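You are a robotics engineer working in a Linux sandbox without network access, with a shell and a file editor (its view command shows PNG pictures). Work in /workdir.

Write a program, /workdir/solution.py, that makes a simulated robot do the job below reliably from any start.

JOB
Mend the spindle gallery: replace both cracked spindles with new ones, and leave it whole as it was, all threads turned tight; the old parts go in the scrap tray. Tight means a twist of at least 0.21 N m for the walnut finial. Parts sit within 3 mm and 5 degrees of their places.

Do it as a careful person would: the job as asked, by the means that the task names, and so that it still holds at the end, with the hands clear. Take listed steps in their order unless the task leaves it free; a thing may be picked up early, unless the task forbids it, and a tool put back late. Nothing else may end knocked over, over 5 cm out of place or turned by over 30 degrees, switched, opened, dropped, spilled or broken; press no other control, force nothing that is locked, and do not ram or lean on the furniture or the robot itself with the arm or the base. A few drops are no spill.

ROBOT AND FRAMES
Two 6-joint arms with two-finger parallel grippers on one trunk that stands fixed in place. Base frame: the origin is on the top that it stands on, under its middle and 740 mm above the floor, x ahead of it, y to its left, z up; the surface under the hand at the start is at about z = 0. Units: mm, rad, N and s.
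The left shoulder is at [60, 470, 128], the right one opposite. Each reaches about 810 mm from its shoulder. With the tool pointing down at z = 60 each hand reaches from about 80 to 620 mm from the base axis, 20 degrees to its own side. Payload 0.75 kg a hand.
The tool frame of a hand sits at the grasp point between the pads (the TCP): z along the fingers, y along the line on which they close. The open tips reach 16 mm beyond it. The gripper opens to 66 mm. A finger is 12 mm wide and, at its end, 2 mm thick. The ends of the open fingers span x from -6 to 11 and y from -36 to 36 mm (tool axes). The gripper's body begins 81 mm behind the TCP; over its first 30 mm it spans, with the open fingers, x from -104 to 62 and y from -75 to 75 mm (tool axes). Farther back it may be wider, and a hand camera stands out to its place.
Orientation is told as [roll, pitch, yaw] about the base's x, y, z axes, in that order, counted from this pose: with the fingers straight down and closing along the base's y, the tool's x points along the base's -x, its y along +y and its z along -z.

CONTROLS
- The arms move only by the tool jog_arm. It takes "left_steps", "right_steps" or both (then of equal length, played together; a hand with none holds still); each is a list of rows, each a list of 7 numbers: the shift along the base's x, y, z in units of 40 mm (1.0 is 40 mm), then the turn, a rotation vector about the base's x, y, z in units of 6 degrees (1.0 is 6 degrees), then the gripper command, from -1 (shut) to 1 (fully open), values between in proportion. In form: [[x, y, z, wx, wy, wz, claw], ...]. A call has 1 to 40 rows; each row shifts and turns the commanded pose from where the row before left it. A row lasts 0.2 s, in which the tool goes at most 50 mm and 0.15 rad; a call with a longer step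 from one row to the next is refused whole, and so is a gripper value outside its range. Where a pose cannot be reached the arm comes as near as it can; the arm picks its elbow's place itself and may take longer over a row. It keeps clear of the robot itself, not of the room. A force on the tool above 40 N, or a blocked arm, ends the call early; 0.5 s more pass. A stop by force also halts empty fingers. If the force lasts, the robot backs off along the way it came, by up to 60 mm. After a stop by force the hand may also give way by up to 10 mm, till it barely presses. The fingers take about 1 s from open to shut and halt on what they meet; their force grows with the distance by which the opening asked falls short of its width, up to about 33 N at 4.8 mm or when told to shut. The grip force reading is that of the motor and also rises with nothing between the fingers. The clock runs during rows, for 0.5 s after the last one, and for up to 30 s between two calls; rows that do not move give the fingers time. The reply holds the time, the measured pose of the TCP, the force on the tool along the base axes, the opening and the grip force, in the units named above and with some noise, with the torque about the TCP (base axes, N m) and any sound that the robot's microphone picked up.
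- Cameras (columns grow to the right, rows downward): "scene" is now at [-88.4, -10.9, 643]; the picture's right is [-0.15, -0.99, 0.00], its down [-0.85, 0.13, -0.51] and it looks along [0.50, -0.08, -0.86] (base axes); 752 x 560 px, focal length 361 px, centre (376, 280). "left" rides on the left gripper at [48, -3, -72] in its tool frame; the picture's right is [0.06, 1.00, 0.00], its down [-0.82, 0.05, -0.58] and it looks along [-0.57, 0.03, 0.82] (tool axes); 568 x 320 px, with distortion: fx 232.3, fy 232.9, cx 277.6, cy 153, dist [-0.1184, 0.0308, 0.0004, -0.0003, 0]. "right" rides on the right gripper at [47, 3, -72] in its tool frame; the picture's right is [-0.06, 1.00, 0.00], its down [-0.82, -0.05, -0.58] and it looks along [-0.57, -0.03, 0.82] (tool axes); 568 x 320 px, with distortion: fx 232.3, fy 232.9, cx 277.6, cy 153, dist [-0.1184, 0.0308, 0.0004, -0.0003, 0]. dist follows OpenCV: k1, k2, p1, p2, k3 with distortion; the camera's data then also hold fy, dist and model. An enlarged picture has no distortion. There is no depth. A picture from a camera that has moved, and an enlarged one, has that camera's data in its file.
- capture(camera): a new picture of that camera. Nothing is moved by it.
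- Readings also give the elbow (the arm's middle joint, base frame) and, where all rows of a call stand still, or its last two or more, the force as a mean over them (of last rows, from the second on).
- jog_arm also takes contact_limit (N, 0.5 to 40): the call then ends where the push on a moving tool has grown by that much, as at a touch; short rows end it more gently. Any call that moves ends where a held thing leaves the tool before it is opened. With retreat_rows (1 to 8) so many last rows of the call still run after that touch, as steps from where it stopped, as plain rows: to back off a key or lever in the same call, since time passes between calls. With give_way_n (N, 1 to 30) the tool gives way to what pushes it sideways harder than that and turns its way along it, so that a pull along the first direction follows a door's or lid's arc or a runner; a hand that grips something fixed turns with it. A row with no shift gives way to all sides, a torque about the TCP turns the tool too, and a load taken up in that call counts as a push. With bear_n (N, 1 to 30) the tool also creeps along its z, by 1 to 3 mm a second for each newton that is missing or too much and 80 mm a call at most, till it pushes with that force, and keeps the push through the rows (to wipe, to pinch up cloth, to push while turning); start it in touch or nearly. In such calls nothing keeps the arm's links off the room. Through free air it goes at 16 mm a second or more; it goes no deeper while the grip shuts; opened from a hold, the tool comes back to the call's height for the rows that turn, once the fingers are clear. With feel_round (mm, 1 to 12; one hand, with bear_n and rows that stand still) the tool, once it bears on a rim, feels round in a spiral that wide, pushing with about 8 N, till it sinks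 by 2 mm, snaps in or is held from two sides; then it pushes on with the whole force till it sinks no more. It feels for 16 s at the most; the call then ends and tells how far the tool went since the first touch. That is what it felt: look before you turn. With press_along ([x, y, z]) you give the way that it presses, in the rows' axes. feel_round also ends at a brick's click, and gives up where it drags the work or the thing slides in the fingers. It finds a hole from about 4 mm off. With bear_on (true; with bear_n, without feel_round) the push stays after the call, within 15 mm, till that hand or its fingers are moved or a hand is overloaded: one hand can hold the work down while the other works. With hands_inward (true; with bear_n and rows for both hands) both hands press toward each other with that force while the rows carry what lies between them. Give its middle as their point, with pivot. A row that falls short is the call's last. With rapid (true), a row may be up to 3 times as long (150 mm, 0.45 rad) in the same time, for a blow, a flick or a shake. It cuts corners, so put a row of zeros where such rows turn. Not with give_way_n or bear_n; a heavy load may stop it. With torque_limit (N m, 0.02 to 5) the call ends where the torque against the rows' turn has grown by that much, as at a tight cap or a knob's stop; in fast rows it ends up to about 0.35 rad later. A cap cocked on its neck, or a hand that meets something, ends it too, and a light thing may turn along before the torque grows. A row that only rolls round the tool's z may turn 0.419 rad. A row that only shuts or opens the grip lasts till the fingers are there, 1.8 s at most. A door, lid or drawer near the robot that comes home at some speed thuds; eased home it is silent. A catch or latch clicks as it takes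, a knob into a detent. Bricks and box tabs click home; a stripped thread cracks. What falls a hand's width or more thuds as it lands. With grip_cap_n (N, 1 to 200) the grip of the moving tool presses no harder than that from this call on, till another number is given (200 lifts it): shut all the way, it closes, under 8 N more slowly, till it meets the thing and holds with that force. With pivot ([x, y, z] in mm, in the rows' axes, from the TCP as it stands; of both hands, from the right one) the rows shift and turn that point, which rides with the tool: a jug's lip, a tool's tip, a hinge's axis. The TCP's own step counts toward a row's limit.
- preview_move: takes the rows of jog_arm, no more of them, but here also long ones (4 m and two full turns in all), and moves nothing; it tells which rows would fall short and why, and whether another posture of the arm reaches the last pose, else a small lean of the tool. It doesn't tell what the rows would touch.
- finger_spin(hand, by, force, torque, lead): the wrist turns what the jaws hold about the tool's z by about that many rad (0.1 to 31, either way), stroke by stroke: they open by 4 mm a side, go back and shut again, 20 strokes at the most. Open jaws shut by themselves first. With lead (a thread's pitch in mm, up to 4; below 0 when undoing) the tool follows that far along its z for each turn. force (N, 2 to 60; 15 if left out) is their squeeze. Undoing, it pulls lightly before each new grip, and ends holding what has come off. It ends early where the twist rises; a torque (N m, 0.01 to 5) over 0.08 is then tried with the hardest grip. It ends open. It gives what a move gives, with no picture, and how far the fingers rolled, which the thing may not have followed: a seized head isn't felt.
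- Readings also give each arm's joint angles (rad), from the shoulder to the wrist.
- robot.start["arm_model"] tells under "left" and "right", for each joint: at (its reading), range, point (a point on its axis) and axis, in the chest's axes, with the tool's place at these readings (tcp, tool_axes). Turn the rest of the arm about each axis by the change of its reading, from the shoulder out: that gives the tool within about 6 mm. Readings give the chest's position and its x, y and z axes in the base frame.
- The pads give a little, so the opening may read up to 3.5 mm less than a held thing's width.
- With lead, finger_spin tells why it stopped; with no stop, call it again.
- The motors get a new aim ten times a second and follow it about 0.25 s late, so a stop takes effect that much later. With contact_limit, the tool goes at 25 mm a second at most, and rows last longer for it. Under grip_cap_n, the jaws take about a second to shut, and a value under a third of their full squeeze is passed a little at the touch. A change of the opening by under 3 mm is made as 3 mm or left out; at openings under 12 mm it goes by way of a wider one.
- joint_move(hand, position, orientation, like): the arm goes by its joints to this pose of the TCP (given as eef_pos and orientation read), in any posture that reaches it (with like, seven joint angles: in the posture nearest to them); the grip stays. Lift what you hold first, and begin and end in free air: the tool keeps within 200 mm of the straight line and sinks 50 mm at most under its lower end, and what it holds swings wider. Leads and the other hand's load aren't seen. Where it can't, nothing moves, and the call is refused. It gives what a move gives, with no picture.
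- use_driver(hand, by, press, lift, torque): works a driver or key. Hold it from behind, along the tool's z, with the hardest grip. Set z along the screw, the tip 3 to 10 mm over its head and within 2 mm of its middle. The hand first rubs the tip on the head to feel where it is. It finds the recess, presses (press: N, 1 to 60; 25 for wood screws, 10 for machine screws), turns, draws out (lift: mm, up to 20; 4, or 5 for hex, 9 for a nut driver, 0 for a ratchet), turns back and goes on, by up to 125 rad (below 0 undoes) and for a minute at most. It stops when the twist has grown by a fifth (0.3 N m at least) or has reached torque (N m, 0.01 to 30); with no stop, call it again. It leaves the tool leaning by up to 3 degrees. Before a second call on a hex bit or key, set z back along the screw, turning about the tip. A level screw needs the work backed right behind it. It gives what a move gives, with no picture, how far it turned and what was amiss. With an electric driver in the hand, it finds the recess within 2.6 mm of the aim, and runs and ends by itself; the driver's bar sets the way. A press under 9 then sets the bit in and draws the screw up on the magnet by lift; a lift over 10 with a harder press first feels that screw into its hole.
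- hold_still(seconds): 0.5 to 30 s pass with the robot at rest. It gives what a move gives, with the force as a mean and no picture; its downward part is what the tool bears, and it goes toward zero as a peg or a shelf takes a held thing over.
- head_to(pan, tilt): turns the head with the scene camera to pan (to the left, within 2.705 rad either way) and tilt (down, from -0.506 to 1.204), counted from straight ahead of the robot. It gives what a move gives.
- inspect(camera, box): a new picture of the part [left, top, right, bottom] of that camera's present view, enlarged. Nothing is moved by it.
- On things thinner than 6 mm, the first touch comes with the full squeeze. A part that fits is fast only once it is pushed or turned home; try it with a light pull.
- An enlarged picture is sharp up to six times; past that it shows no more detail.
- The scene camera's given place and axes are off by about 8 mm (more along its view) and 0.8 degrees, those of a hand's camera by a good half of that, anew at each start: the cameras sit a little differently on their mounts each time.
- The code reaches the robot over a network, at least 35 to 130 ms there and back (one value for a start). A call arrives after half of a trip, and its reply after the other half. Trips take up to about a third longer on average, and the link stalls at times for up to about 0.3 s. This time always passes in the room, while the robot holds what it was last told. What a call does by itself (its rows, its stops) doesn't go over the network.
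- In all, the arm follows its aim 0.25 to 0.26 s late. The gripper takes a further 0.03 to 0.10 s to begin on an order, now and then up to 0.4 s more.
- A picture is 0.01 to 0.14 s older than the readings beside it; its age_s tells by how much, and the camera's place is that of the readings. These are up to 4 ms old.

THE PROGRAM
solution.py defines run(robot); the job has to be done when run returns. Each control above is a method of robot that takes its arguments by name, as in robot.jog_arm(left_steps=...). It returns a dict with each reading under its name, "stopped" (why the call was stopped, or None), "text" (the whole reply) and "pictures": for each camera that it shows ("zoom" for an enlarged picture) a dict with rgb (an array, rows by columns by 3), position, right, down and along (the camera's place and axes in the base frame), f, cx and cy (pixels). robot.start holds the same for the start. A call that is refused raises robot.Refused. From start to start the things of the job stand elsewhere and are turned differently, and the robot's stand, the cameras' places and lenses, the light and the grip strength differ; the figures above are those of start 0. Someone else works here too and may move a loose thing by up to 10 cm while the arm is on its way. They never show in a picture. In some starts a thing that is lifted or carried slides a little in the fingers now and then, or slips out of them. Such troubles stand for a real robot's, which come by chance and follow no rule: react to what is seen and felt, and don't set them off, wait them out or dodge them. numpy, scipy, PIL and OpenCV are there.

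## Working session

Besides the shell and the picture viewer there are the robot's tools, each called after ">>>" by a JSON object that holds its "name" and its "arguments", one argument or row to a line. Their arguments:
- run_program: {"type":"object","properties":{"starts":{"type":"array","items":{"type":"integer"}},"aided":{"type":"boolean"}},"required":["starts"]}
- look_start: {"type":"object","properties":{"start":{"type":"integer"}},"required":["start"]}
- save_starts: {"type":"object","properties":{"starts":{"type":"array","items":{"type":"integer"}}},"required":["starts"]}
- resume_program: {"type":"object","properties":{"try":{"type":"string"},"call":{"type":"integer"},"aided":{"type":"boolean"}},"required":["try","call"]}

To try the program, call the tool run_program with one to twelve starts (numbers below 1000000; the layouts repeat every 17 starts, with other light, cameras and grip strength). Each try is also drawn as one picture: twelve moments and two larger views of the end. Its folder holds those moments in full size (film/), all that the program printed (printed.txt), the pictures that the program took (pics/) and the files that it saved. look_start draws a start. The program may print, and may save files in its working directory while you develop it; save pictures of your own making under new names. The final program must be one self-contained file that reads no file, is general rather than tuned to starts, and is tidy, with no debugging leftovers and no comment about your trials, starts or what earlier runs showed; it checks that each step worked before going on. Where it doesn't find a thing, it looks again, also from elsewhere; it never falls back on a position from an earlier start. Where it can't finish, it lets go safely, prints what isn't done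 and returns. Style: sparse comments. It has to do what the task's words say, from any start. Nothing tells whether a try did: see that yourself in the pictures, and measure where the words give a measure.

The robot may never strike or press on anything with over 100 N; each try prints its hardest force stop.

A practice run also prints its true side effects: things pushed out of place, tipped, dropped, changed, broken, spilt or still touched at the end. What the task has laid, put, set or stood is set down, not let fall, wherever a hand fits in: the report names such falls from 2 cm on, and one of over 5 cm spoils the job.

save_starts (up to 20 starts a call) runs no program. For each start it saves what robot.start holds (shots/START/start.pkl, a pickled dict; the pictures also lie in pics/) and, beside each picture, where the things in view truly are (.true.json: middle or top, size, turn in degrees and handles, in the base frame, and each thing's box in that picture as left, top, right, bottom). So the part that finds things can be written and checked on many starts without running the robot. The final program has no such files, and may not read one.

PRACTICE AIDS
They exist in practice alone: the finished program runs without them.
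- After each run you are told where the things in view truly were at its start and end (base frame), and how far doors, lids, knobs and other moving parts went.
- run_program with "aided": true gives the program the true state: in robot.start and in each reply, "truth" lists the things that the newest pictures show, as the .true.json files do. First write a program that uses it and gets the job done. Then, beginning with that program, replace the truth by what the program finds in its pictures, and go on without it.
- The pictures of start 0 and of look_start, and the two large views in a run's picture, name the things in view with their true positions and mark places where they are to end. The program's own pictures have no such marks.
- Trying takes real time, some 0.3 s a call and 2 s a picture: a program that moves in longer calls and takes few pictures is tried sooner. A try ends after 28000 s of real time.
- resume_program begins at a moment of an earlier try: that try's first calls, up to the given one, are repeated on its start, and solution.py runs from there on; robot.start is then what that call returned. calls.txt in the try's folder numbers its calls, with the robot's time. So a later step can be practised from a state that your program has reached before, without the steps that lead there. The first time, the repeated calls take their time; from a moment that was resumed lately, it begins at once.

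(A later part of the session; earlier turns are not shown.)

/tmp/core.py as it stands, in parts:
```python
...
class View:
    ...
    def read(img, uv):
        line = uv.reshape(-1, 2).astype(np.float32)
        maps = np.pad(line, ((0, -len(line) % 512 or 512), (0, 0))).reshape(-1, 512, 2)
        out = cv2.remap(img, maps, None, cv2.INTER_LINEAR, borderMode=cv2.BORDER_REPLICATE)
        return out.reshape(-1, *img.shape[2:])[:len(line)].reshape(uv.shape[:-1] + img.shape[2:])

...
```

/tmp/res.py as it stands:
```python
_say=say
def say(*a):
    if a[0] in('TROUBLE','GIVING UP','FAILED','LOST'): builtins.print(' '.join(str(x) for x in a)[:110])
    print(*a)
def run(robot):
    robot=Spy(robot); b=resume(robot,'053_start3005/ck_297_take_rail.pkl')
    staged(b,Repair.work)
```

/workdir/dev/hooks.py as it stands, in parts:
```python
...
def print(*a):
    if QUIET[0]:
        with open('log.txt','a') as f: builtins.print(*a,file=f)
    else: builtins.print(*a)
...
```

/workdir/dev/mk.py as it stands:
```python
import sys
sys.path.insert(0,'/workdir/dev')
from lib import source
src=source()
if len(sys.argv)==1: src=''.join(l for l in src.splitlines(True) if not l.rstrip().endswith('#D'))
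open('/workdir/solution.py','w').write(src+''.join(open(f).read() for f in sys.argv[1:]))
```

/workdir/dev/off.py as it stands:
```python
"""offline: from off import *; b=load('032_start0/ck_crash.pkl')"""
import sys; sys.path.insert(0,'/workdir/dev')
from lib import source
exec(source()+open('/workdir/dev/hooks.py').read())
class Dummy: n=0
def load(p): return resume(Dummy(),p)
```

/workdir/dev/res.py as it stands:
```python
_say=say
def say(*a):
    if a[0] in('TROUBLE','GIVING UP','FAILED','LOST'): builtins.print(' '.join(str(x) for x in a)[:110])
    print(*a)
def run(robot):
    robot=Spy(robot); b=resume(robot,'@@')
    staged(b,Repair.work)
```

```bash
cd /workdir/dev; cat > /tmp/t9.py <<'E'
from off import *
import glob,sys
for p in sorted(glob.glob('/workdir/runs/%s/ck_*.pkl'%sys.argv[1])):
    b=load(p[14:]); print(p.split('/')[-1][3:-4].ljust(24),*[(a.bias*1e3).round(0).astype(int) for a in b.arms],[a.adrift for a in b.arms], b.left.friction, (b.left.command[:3,3]-b.left.read[:3,3]).round(0))
E
cp /tmp/t9.py t9.py; python3 t9.py 067_start4044; grep "^ #" ../runs/067_start4044/log.txt | grep -v torque_limit | cut -c1-330; grep -H "lower finial" ../runs/058*/log.txt ../runs/06[3-7]*/log.txt | sed 's/.*runs\///; s/\/log.txt://; s/lower finial 10.0//' | awk '{gsub(/[\[\]]/," "); printf "%s %s (%.1f %.1f %.1f)->(%.1f %.1f %.1f) t%s\n", substr($1,10),$2,$3,$4,$5,$6,$7,$8,$10}' | paste - - - 
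```

```text
000_take_stock           [0 0 0 0 0 0] [0 0 0 0 0 0] [True, True] [1. 1. 1. 1. 1. 1.] [-1.  2.  9.]
005_survey               [-10  -5   2   3   0  -7] [-11   2  -8   0  10  -8] [False, False] [1.01 1.06 1.01 1.   1.   1.01] [-2.  0.  6.]
007_calibrate            [-10  -5   2   3   0  -7] [-11   2  -8   0  10  -8] [False, False] [1.01 1.06 1.01 1.   1.   1.01] [-2.  0.  6.]
014_bring_within_reach   [ 1 -4  3 -1  1  2] [ 1 -4  8 -2  1  1] [False, False] [1.1  1.11 1.01 1.04 0.97 1.06] [-2.  1.  7.]
034_unscrew              [ 0  0  2  2  1 -1] [ 1 -4  8 -2  1  1] [False, False] [1.1  0.88 0.77 1.05 0.78 1.09] [ 0.  1. 16.]
119_set_finial_aside     [-1  5 -5 -2  0  5] [ 1 -4  8 -2  1  1] [False, False] [1.1  1.01 0.92 1.08 0.83 1.27] [-1.  3. 15.]
131_take_rail            [-2  3 -2  3  3  2] [ 1 -4  8 -2  1  1] [False, False] [1.1  1.01 0.94 1.09 0.83 1.28] [ 1. -3. 13.]
141_put_aside            [ 1 -5  6 -1  3  3] [ 1 -4  8 -2  1  1] [False, False] [1.06 1.03 0.91 1.07 0.95 1.28] [-2.  2. 17.]
158_find_cracked         [-4 -1  4  3 -2  1] [ 1 -4  8 -2  1  1] [False, False] [1.07 1.03 1.06 1.05 0.96 1.3 ] [ 1.  1. 10.]
160_pull                 [ -8  -9   8   0  -2 -10] [ 1 -4  8 -2  1  1] [False, False] [1.08 1.04 1.05 1.05 0.96 1.32] [-3.  3.  5.]
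170_pass_on              [ -2 -10  13   2   1   3] [ 1 -4  8 -2  1  1] [False, False] [1.09 1.02 1.15 0.99 1.05 1.33] [-4.  6. 12.]
187_scrap                [-15  -7  -3   1   5 -13] [ 2  1 -5 -1  2 -1] [False, False] [1.1  1.01 1.09 1.   1.05 1.31] [-2.  5.  8.]
196_pull                 [-15  -7  -3   1   5 -13] [-1  2  0 -2  1 -1] [False, False] [1.1  1.01 1.09 1.   1.05 1.31] [-2.  5.  8.]
210_pass_on              [ -1 -17  30   2  -8   4] [ 2 -2  1 -1 -1 -1] [False, False] [1.16 0.89 1.1  0.96 1.15 1.35] [-4.  5. 19.]
225_scrap                [-15  -8   0   2   7  -8] [ 1 -3  2 -3 -2  3] [False, False] [1.17 0.88 1.12 0.95 1.09 1.29] [-3.  4.  7.]
234_take_spare           [-15  -8   0   2   7  -8] [ 1 -5  8 -1 -3  2] [False, False] [1.17 0.88 1.12 0.95 1.09 1.29] [-3.  4.  7.]
246_insert               [  2 -14   6   3  10   7] [ 2  0  3  1 -2  3] [False, False] [1.28 0.95 1.23 0.96 0.99 1.33] [-3.  3.  7.]
278_take_spare           [  0 -22  18   5   2   2] [ 2  0  3  1 -2  3] [False, False] [1.21 0.99 1.37 0.96 1.02 1.33] [-3.  3. 14.]
289_insert               [  6 -21  17   1   5   6] [ 2  0  3  1 -2  3] [False, False] [1.17 1.   1.35 1.05 1.01 1.43] [-3.  4.  7.]
500_take_rail            [ -1 -28  30   3 -13  -1] [ 2  0  3  1 -2  3] [False, False] [1.25 1.06 1.89 0.9  0.57 1.68] [-3.  4. 24.]
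511_seat_rail            [ -5 -15  13  -3  -3  -6] [ 2  0  3  1 -2  3] [False, False] [1.22 1.08 1.86 0.91 0.57 1.67] [-1.  3. 11.]
603_pick_up              [ -1 -27  30   3 -12  -6] [ 2  0  3  1 -2  3] [False, False] [1.29 1.13 1.74 0.88 0.57 1.84] [-5.  6. 22.]
617_start_thread         [  2 -24  26   4  -6  -2] [ 2  0  3  1 -2  3] [False, False] [1.32 1.16 1.77 0.89 0.6  1.9 ] [-2.  1. 14.]
638_screw_down           [  4 -17  28  -3  -8   4] [ 2  0  3  1 -2  3] [False, False] [1.35 1.1  2.   0.91 0.82 1.93] [-2.  5.  4.]
742_put_back             [  1 -21  10   2   2 -16] [ 2  0  3  1 -2  3] [True, False] [1.33 1.07 1.97 1.03 1.01 2.  ] [-3.  3. 21.]
760_check_result         [ 1 -2 -3  0  2 -2] [ 2  0  3  1 -2  3] [False, False] [1.33 1.11 1.91 1.05 1.   2.  ] [-2.  1. 19.]
3005 0 (-0.2 -0.2 13.0)->(-1.0 0.4 4.8) t1.3	3012 0 (-0.4 -0.4 13.8)->(-0.4 0.2 6.2) t0.7	3017 0 (-0.1 -0.1 13.5)->(-0.6 0.3 5.1) t0.6
3018 0 (-0.2 -0.2 11.2)->(-0.1 -0.5 5.2) t0.6	3019 0 (0.6 0.1 12.0)->(0.1 -0.8 5.0) t0.8	3020 0 (-0.5 0.1 11.8)->(-0.1 -2.0 4.9) t0.5
3021 0 (-0.1 -0.2 12.8)->(-1.3 -0.2 5.2) t2.0	3022 0 (-0.1 0.2 12.1)->(-1.3 0.5 4.3) t1.1	3023 0 (0.1 -0.1 11.3)->(-0.7 0.7 4.5) t0.7
3024 0 (-0.2 0.1 11.4)->(-0.6 0.9 5.2) t0.7	3025 0 (-0.1 0.5 11.4)->(-1.1 1.3 5.4) t0.7	3026 0 (0.2 -0.2 13.1)->(-0.6 -1.1 4.2) t0.6
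3027 0 (-0.3 -0.2 11.9)->(-0.8 -1.9 5.0) t1.0	3028 0 (0.0 -0.1 12.9)->(-0.4 -2.7 4.4) t1.0	3029 0 (0.2 -0.4 12.8)->(-0.8 0.7 5.4) t0.3
3030 0 (0.3 -0.2 12.0)->(-0.5 1.2 5.5) t0.6	3031 0 (-0.1 0.4 11.9)->(-1.0 0.2 5.2) t0.9	3032 0 (0.1 -0.5 13.1)->(-0.3 -0.5 5.2) t0.9
3033 0 (0.1 0.2 12.9)->(-0.2 0.2 5.7) t0.8	3034 0 (-0.2 0.2 12.7)->(-0.8 0.3 4.6) t0.9	3035 0 (0.1 -0.0 11.7)->(1.1 -0.7 6.3) t1.5
3036 0 (0.2 0.1 12.7)->(-0.3 -0.7 5.0) t0.4	3037 0 (-0.5 0.2 12.2)->(-0.7 -2.0 5.1) t0.5	3038 0 (-0.2 0.3 12.0)->(-0.6 0.4 5.6) t0.8
4001 0 (-0.1 0.4 13.0)->(-0.1 -1.5 4.5) t0.6	4002 0 (0.1 0.4 11.9)->(-0.6 0.6 5.3) t0.5	4003 0 (-0.3 0.2 13.1)->(-0.5 0.2 5.4) t0.4
4004 0 (-0.3 0.1 12.9)->(-0.1 -1.1 4.8) t1.2	4005 0 (0.1 -0.4 12.7)->(-0.2 -1.3 4.8) t0.4	4006 0 (0.1 0.5 12.5)->(0.1 -1.2 5.0) t1.1
4007 0 (-0.1 0.1 11.9)->(-0.8 0.4 5.1) t0.4	4008 0 (-0.4 -0.6 13.7)->(-0.9 0.2 5.3) t1.3	4009 0 (-0.0 -0.0 11.3)->(-0.8 0.8 5.0) t1.0
4010 0 (-0.1 0.2 13.8)->(-1.2 0.9 5.0) t1.0	4011 0 (-0.4 -0.3 12.6)->(-0.0 -0.5 6.6) t0.5	4012 0 (0.2 -0.3 12.9)->(0.6 -2.0 5.4) t1.1
4013 0 (0.0 -0.4 12.0)->(0.1 -1.0 5.0) t1.5	4014 0 (0.4 0.2 13.6)->(-0.6 0.2 5.2) t1.5	4015 0 (-0.2 -0.0 13.0)->(-1.7 3.0 5.1) t0.9
4016 0 (-0.4 0.4 12.7)->(-0.9 1.4 5.1) t0.7	4017 0 (-0.4 -0.2 12.6)->(-1.8 1.6 5.1) t1.0	4018 0 (-0.4 -0.3 11.3)->(-0.5 -0.6 4.5) t0.5
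4019 0 (-0.1 0.3 12.6)->(-0.5 -0.0 5.4) t0.6	4020 0 (0.1 -0.1 11.6)->(-0.5 0.5 5.6) t0.7	4021 0 (0.5 0.8 13.1)->(1.5 -1.6 5.1) t2.5
4022 0 (0.1 0.0 12.8)->(-0.0 -0.7 5.0) t0.8	4023 0 (0.1 0.3 11.8)->(-0.3 -1.6 5.2) t1.2	4024 0 (0.0 0.5 13.2)->(-0.4 0.4 5.6) t0.7
4025 0 (0.1 0.3 12.5)->(-0.8 0.4 4.9) t0.7	4026 0 (0.1 0.3 11.7)->(-0.8 0.9 5.2) t0.4	4027 0 (0.1 -0.0 11.3)->(-1.4 2.5 5.2) t0.6
4028 0 (-0.3 -0.1 12.1)->(-0.4 0.8 5.2) t0.2	4029 0 (0.4 0.1 13.1)->(0.3 -1.8 5.0) t0.6	4030 0 (-0.0 0.3 12.5)->(-0.6 -1.5 4.8) t0.7
4032 0 (-0.1 -0.1 13.8)->(-0.2 0.0 5.3) t0.4	4033 0 (0.0 -0.6 13.6)->(-1.2 2.8 5.1) t1.0	4034 0 (0.4 0.4 12.0)->(-0.3 0.1 5.7) t0.6
4035 0 (0.4 -0.3 11.4)->(3.7 -1.0 8.6) t0.6	4035 1 (-2.5 0.7 11.9)->(-0.4 -0.4 5.2) t0.5	4040 0 (-0.6 -0.0 12.2)->(-0.2 -1.4 5.6) t0.6
4031 0 (0.1 -0.3 12.8)->(-0.9 0.4 4.2) t0.8	4032 0 (0.0 0.2 12.2)->(-0.7 0.5 5.3) t1.1	4036 0 (0.3 0.3 13.5)->(-0.3 0.3 5.1) t0.7
4037 0 (0.4 0.1 11.2)->(-0.6 0.8 4.9) t0.9	4038 0 (-0.0 -0.5 12.3)->(3.6 -3.0 8.7) t1.5	4038 1 (-2.4 1.2 12.3)->(1.6 -0.7 8.7) t1.7
4038 2 (-3.6 3.4 13.2)->(4.1 -4.1 9.2) t4.0	4038 3 (-5.8 4.9 11.6)->(-0.2 0.1 -0.3) t4.0	4039 0 (-0.2 0.4 13.3)->(0.1 -0.9 4.9) t0.5
4041 0 (-0.2 0.2 12.1)->(-1.2 0.3 4.8) t1.1	4043 0 (0.2 -0.4 11.7)->(0.0 -0.2 6.3) t0.6	4044 0 (0.5 -0.2 12.9)->(-0.4 0.5 6.3) t2.6
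4045 0 (0.1 0.0 12.6)->(-3.1 -2.5 9.1) t0.4	4045 1 (1.5 1.1 12.7)->(-0.6 0.4 5.4) t0.9	4046 0 (-0.1 -0.6 12.0)->(0.1 -1.4 5.4) t0.7
```

```bash
cd /workdir/dev; cat > t10.py <<'E'
from off import *
import glob,sys
for d in sorted(glob.glob('/workdir/runs/06[67]_*')):
    out=[]
    for p in sorted(glob.glob(d+'/ck_*.pkl')):
        n=p.split('/')[-1][7:-4]
        if n in('set_finial_aside','take_spare','take_rail','start_thread','screw_down'):
            b=load(p[14:]); a=b.left if n in ('take_spare',) else b.stud_arm
            out.append('%s%s(%d %d %d)'%(n[:2]+n[5],a.side[0],*(a.bias[:3]*1e3)))
    print(d[-4:],'%.0f'%np.linalg.norm((b.base.at-b.left.shoulder)[:2]),*out)
E
python3 t10.py; cat mkres.sh; ls; grep -c . ../runs/067_start4044/calls.txt; grep -n joint_move ../runs/067_start4044/calls.txt | tr '\n' ' '
```

```text
4025 432 seil(2 -1 1) tarl(-1 -1 0) tasl(-11 1 -9) tasl(-1 -5 0) tarl(-1 -18 14) st_l(-8 -12 6) sc_l(-2 -13 10)
4026 458 seil(1 4 -1) tarl(0 0 2) tasl(-2 2 0) tasl(1 8 -6) tarl(0 2 1) st_l(-5 -4 4) sc_l(1 -2 7)
4027 508 seil(0 7 -7) tarl(0 0 0) tasl(-3 4 -11) tasl(-4 -2 -4) tarl(-3 -6 0) st_l(-2 -3 -4) sc_l(-2 6 -18)
4028 470 seil(0 1 0) tarl(2 0 -1) tasl(1 2 0) tasl(-1 5 -2) tarl(-3 1 0) st_l(-3 6 -7) sc_l(-3 12 -6)
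4029 546 seir(-1 5 -6) tarr(-6 2 -2) tasl(5 0 0) tasl(1 3 -3) tarr(-8 3 -8) st_r(-11 -5 0) sc_r(-5 4 -8)
4030 577 seir(0 2 -2) tarr(-1 6 -2) tasl(-1 3 0) tasl(0 8 -6) tarr(-12 -5 -2) st_r(-5 -16 10) sc_r(-4 7 -6)
4031 577
4032 457 seil(0 1 0) tarl(0 0 1) tasl(4 2 -5) tasl(5 1 -1) tarl(6 4 -7) st_l(0 -2 0) sc_l(0 2 2)
4033 439 seil(0 6 -5) tarl(5 4 -1) tasl(-1 5 5) tasl(-1 2 0) tarl(0 0 -1) st_l(0 -5 10) sc_l(5 -7 16)
4034 497 seil(0 5 -8) tarl(-1 0 -2) tasl(0 3 -5) tasl(0 0 -1) tarl(0 0 0) st_l(0 -4 1) sc_l(0 4 -4)
4035 519 seir(0 6 -3) tarr(-1 5 -1) tasl(4 -1 1) tasl(2 4 -7) tarr(0 4 -7) st_r(3 0 2) sc_r(2 -7 6)
4040 529 seir(0 8 -6) tarr(0 10 -9) tasl(0 3 0) tasl(-2 0 3) tarr(2 3 -1) st_r(1 0 3) sc_r(2 4 1)
4031 490 seil(0 5 -6) tarl(2 2 -4) tasl(-1 3 -10) tasl(0 1 -10) tarl(-2 -1 -6) st_l(-1 -1 -5) sc_l(2 4 -10)
4032 461 seil(0 5 -2) tarl(0 0 6) tasl(4 2 -7) tasl(3 1 -4) tarl(3 1 0) st_l(4 -16 25) sc_l(8 8 -12)
4036 493 seil(0 0 0) tarl(-3 -2 5) tasl(-6 -2 3) tasl(0 -9 12) tarl(-1 -9 14) st_l(-3 -6 9) sc_l(0 -5 15)
4037 511 seil(0 0 6) tarl(-2 2 1) tasl(1 -5 1) tasl(5 -1 -3) tarl(4 -7 6) st_l(-2 -3 3) sc_l(-3 -6 8)
4038 569 seir(-1 -2 9) tarr(0 -3 4) tasl(8 4 -6) tasl(0 8 -5) tarr(-8 7 -16) st_r(-4 -15 8) sc_r(0 -12 6)
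4039 546 seir(0 3 -6) tarr(0 -2 3) tasl(-4 0 4) tasl(-1 0 6) tarr(0 -1 0) st_r(-2 1 -5) sc_r(-8 11 -16)
4041 487 seil(3 2 -2) tarl(7 1 2) tasl(7 2 -4) tasl(1 3 -5) tarl(3 0 0) st_l(3 -1 2) sc_l(0 5 -1)
4042 444 seil(0 2 -3) tarl(-1 -4 2) tasl(-1 2 -10)
4043 455 seil(1 1 4) tarl(5 6 -1) tasl(3 0 3) tasl(4 3 -1) tarl(3 3 -2) st_l(1 -2 5) sc_l(0 4 -3)
4044 514 seil(-1 4 -5) tarl(-2 2 -1) tasl(-15 -7 0) tasl(0 -21 18) tarl(0 -28 30) st_l(1 -24 25) sc_l(3 -17 28)
4045 470 seil(2 7 -9) tarl(4 6 -2) tasl(8 -1 3) tasl(0 17 -21) tarl(0 13 -24) st_l(0 9 -15) sc_l(0 18 -27)
4046 542 seir(-1 5 -7) tarr(-2 0 0) tasl(0 4 -6) tasl(0 0 0) tarr(5 8 -17) st_r(-10 0 -6) sc_r(-6 22 -30)
#!/bin/bash
sed "s#@@#$1#" /workdir/dev/res.py > /tmp/res.py && cd /workdir && python3 dev/mk.py dev/hooks.py /tmp/res.py
__pycache__
all.py
an1.py
an10.py
an11.py
an12.py
an13.py
an14.py
an15.py
an16.py
an17.py
an18.py
an19.py
an2.py
an20.py
an21.py
an22.py
an23.py
an3.py
an4.py
an5.py
an6.py
an7.py
an8.py
an9.py
cross.py
cross2.py
cross3.py
drop.py
hooks.py
kin.py
lay.py
lib.py
mk.py
mkres.sh
off.py
replay.py
res.py
scrapchk.py
show.py
sim.py
sim2.py
sim3.py
stages.py
sub.py
survey.py
t1.py
t10.py
t9.py
t_break.py
t_unthread.py
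x1.py
x10.py
x2.py
x3.py
x4.py
x5.py
x6.py
x7.py
x8.py
x9.py
762
2:2 5.9 s joint_move 4:4 11.4 s joint_move 745:745 1434.1 s joint_move 
```

```bash
cd /workdir && wc -l src/*.py && cat src/d2_seek.py
```

```text
    78 src/a2_parts.py
   250 src/a_geom.py
   423 src/b_vision.py
   290 src/c_arm.py
   193 src/d2_seek.py
   233 src/d_find.py
   199 src/e_hand.py
   691 src/f_job.py
  2357 total


# ---------------------------------------------------------------- finding

LYING = pose(R=turn([0, np.pi / 2, 0]))
QUARTERS = np.array([(200, 250, 0), (200, -250, 0), (420, 150, 0), (420, -150, 0)], float)


class Finder(Bench):
    """Measuring things where they should be, and searching for them where they are not."""

    def __init__(self, robot):
        super().__init__(robot)
        self.first = self.plain = self.news = None
        self.bare = 0

    def overview(self):
        """A picture of the whole bench, with what has changed since the first one and what has been seen bare."""
        self.plain = self.view()
        self.first = self.first or self.plain
        self.news = self.plain.changed(self.first)
        self.bare = np.maximum(self.bare, 255 * self.plain.tint("grey")).astype(np.uint8)

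    def look(self, arm, thing, zoom=None, more=()):
        """Measure a thing, and what the hand holds, with the hand's camera."""
        views = [self.view(arm)] + ([] if zoom is None else [self.view(arm, zoom)]) + list(more)
        return self.measure(arm, thing, views)

    def measure(self, arm, thing, views):
        root, held = thing.chain()[-1], self.held(arm)
        things = [t for t in self.group(root) if t.shapes and t not in held] + held
        wanted = [thing] if thing is self.tray else self.group(thing)
        start, best, most = self.belief.save(), None, 0
        for slack in (0, 4, 9):
            if root in self.placed:
                self.belief.loosen(root, flat(0.3 + slack, 0.1 + slack / 2))
            if slack:
                self.belief.loosen(arm.hand, np.eye(6) * 0.006 ** 2)
                for part in things:
                    if isinstance(part.parent, Hand):
                        self.belief.loosen(part, in_fingers(part, slack, 1.2 * slack, 0.5))
                    elif part.parent is self.tray:
                        self.belief.loosen(part, flat(slack, slack / 2))
            fit = self.fit(views, things, 0.5, tries=5)
            fit and print("   agree", slack, *["%s %d/%.2f" % (t.name[:4], *fit.support(t)) for t in [thing] + held])  #D
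            if fit and fit.agrees(*wanted) and all(map(fit.agrees, held)) and fit.hits.sum() > 1.08 * most:
                best, most = self.belief.save(), fit.hits.sum()
                self.last = slack, fit  #D
                if fit.agrees(*wanted, least=0.75):
                    break
            self.belief.restore(start)
        self.belief.restore(best or start)
        return best is not None

    def find(self, arm, thing, zoom=None, more=()):
        if not self.look(arm, thing, zoom, more):
            raise Trouble(f"the {thing.name} is not where it was")

    def check_hold(self, arm, part, shift, tilt):
        """Measure how a part sits in the fingers, from the hand and from the side."""
        self.belief.loosen(part, in_fingers(part, shift, tilt, 0.5))
        self.find(arm, part, more=[self.view(around=self.surroundings(part))])

    def surroundings(self, part):
        return (apply(part.world, surface(part))[:, None] + grid((-25, 25), (-25, 25), [0.0])).reshape(-1, 3)

    def hover(self, P, height, swing=0.0, arms=None):
        """Bring a hand's camera to where it sees most of these points from that high. Gives the arm."""
        target = P.mean(0)
        things = [t for t in self.things() if t.distance(target[None])[0] > 0 and t is not self.stand]

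        def tool(arm, yaw, lean):
            T = tool_pose([0, 0, 0], yaw, lean)
            C = T @ arm.lens
            return shifted(T, target - C[:3, 3] + C[:3, 2] * height / C[2, 2])

        def unseen(option):
            C = tool(*option) @ option[0].lens
            uv = option[0].whole.pixel(apply(inv(C), P))
            return round(4 * (hidden(P, C[:3, 3], things) | ~option[0].whole.sees(uv, 25)).mean())

        def elbow_in_front(option):
            q = option[0].solve(tool(*option))
            return q is not None and q[1] > -BACKWARD_LIMIT

        for arm in arms or sorted(self.arms, key=lambda a: np.linalg.norm(a.shoulder - target) + 100 * len(self.held(a))):
            options = [(arm, yaw, lean * DEG) for yaw in turns(arm.azimuth(target) + swing, 30) for lean in (-15, 0, 15)]
            with contextlib.suppress(OutOfReach):
                option = self.choose(arm, filter(elbow_in_front, sorted(options, key=unseen)), tool, OPEN_WIDTH, (), 0, 30)
                self.park(self.other(arm))
                self.travel(arm, tool(*option))
                if not self.held(arm):
                    arm.grip(OPEN_WIDTH)
                return arm
        return None

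    def views_of(self, P):
        """Pictures of some points: from the scene camera, then from a hand on ever new sides."""
        self.park(*self.arms)
        yield self.view(around=P)
        for swing in (0.0, 1.5, -1.5):
            if arm := self.hover(P, 320, swing):
                yield self.view(arm)

    def may_be_new(self, P):
        """Whether the scene camera sees a change at these points since the work began, or cannot tell."""
        uv = self.plain.project(P)
        return (self.plain.read(self.news, uv) > 0.5) | ~self.plain.sees(uv) | hidden(P, self.eye.at, self.things()[1:])

    def guesses(self, thing, view, centres):
        """Poses in which a view may show a thing that stands on the bench, or a part that has fallen."""
        yaws = yaw_of(thing.T) + np.arange(-90, 90, 180 if thing is self.finial else 4) * DEG
        tint = view.tint(thing.colour)
        if thing is self.leaflet:
            centres, yaws = grid(np.arange(380, 760, 8.0), np.arange(-250, 250, 8.0), [0.0]), np.arange(-135, -45, 3) * DEG
        if thing not in self.parts:
            top = (300, 32, RAIL_TOP) if self.rail.parent is thing else (300, 44, BASE_TOP)
            patch = {self.base: rectangle(*top), self.holder: rectangle(184, 96, HOLDER_TOP),
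                     self.tray: rectangle(130, 190, 30), self.leaflet: LEAFLET_FACE}[thing]
            return sweep(view, patch, tint, [(yaw, centres, centres[:, 2]) for yaw in yaws])
        rests = {"handrail": [((300, 32, 18), pose()), ((300, 18, 32), rolled(self.rail, np.pi / 2))],
                 "spindle": [((96, 15, 9.5), LYING)], "finial": [((28, 28, 16.5), pose())]}[thing.name]
        heights, places = height_map([t for t in self.things() if t is not thing]), []
        centres = centres[view.sees(view.project(centres), -100)]
        for yaw in yaws:
            c, slope = resting(heights, centres, yaw, rests[0][0][0] * (thing is not self.finial))
            keep = c[:, 2] < 150
            keep[keep] = self.may_be_new(c[keep] + 12 * UP)
            places.append((yaw, c[keep], slope[keep]))
        poses = [T @ on_bench(thing, rest) for size, rest in rests for T in sweep(view, rectangle(*size), tint, places, 8)]
        return [way for T in poses[:4] for way in self.ways_up(thing, T)] if thing is self.finial else poses

    def ways_up(self, part, T):
        """The poses of a part that look much like this one."""
        if part is self.finial:
            ways = [pose()] + [pose(yaw=a) @ LYING for a in turns(0, 45)]
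            return [shifted(way, apply(T, middle(part))) @ pose(-middle(part)) for way in ways]
        return [T @ rolled(part, k * np.pi / 2) for k in range(4 if part is self.rail else 1)]

    def slack(self, thing):
        """How far a thing may be from a guess at its pose. A fallen part may lie on another one, or lean on it."""
        if thing not in self.parts:
            return flat(12, 4)
        return spread(8, 0, 15, 8) if thing is self.finial else spread(8, 6, 4, 8)

    def unexplained(self, view, thing):
        return view.without([t for t in self.things() if thing not in t.chain() and t is not self.stand])

    def examine(self, part):
        """Look at a stray part from close by, and settle which way up it lies. Tells whether it is there."""
        arm = self.hover(apply(part.world, surface(part)), 270 if part is self.rail else 190)
        views = [self.unexplained(self.view(a, self.surroundings(part)), part) for a in [arm] * bool(arm) + [None]]
        return self.best_fit(part, views, self.ways_up(part, part.T), self.slack(part) / 3)

    def still_there(self, thing, view):
        saved = self.belief.save()
        self.belief.loosen(thing, flat(4, 2))
        fit = self.fit([view], self.group(thing), 0.7 if thing is self.tray else 0.8)
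        if fit and fit.agrees(thing):
            return True
        self.belief.restore(saved)
        return False

    def locate(self, thing):
        """Find a loose thing: where it was, else near there, else anywhere on the bench. Tells whether it did."""
        last, known, small = thing.T, thing in self.placed, thing in self.parts
        centres = grid(np.arange(20, 640, 5.0), np.arange(-470, 470, 5.0), [0.0])
        centres = centres[np.min([np.linalg.norm(centres - arm.shoulder, axis=1) for arm in self.arms], axis=0) < 680]
        views = [] if small else [self.plain]
        if thing is not self.leaflet:
            square = grid((-170, 170), (-170, 170), [0.0])
            places = [thing.at * [1, 1, 0]] * (known or small) + list(QUARTERS)
            views = itertools.chain(views, *(self.views_of(p + square) for p in places))
        for view in views:
            thing.T = last
            if known and self.still_there(thing, view):
                return True
            if thing is self.tray:
                self.parts = [p for p in self.parts if p.parent is not thing]
            view = self.unexplained(view, thing)
            fallen = [shifted(last, -UP * h) for h in np.arange(0, last[2, 3] + 8, 15.0)] * (known or small)
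            if self.best_fit(thing, [view], fallen + self.guesses(thing, view, centres), self.slack(thing)):
                self.forget(thing)
                self.placed = self.placed + [thing]
                say("   located", thing.name, last[:3, 3], thing.at, "%.0f %.0f" % (yaw_of(last) / DEG, yaw_of(thing.T) / DEG)) if known or small else None  #D
                if not small or self.examine(thing):
                    self.strays = self.strays + [thing] * small
                    return True
                self.forget(thing)
                known = False
                centres = centres[np.linalg.norm((centres - apply(thing.T, middle(thing)))[:, :2], axis=1) > 25]
        thing.T = last
        return False
```

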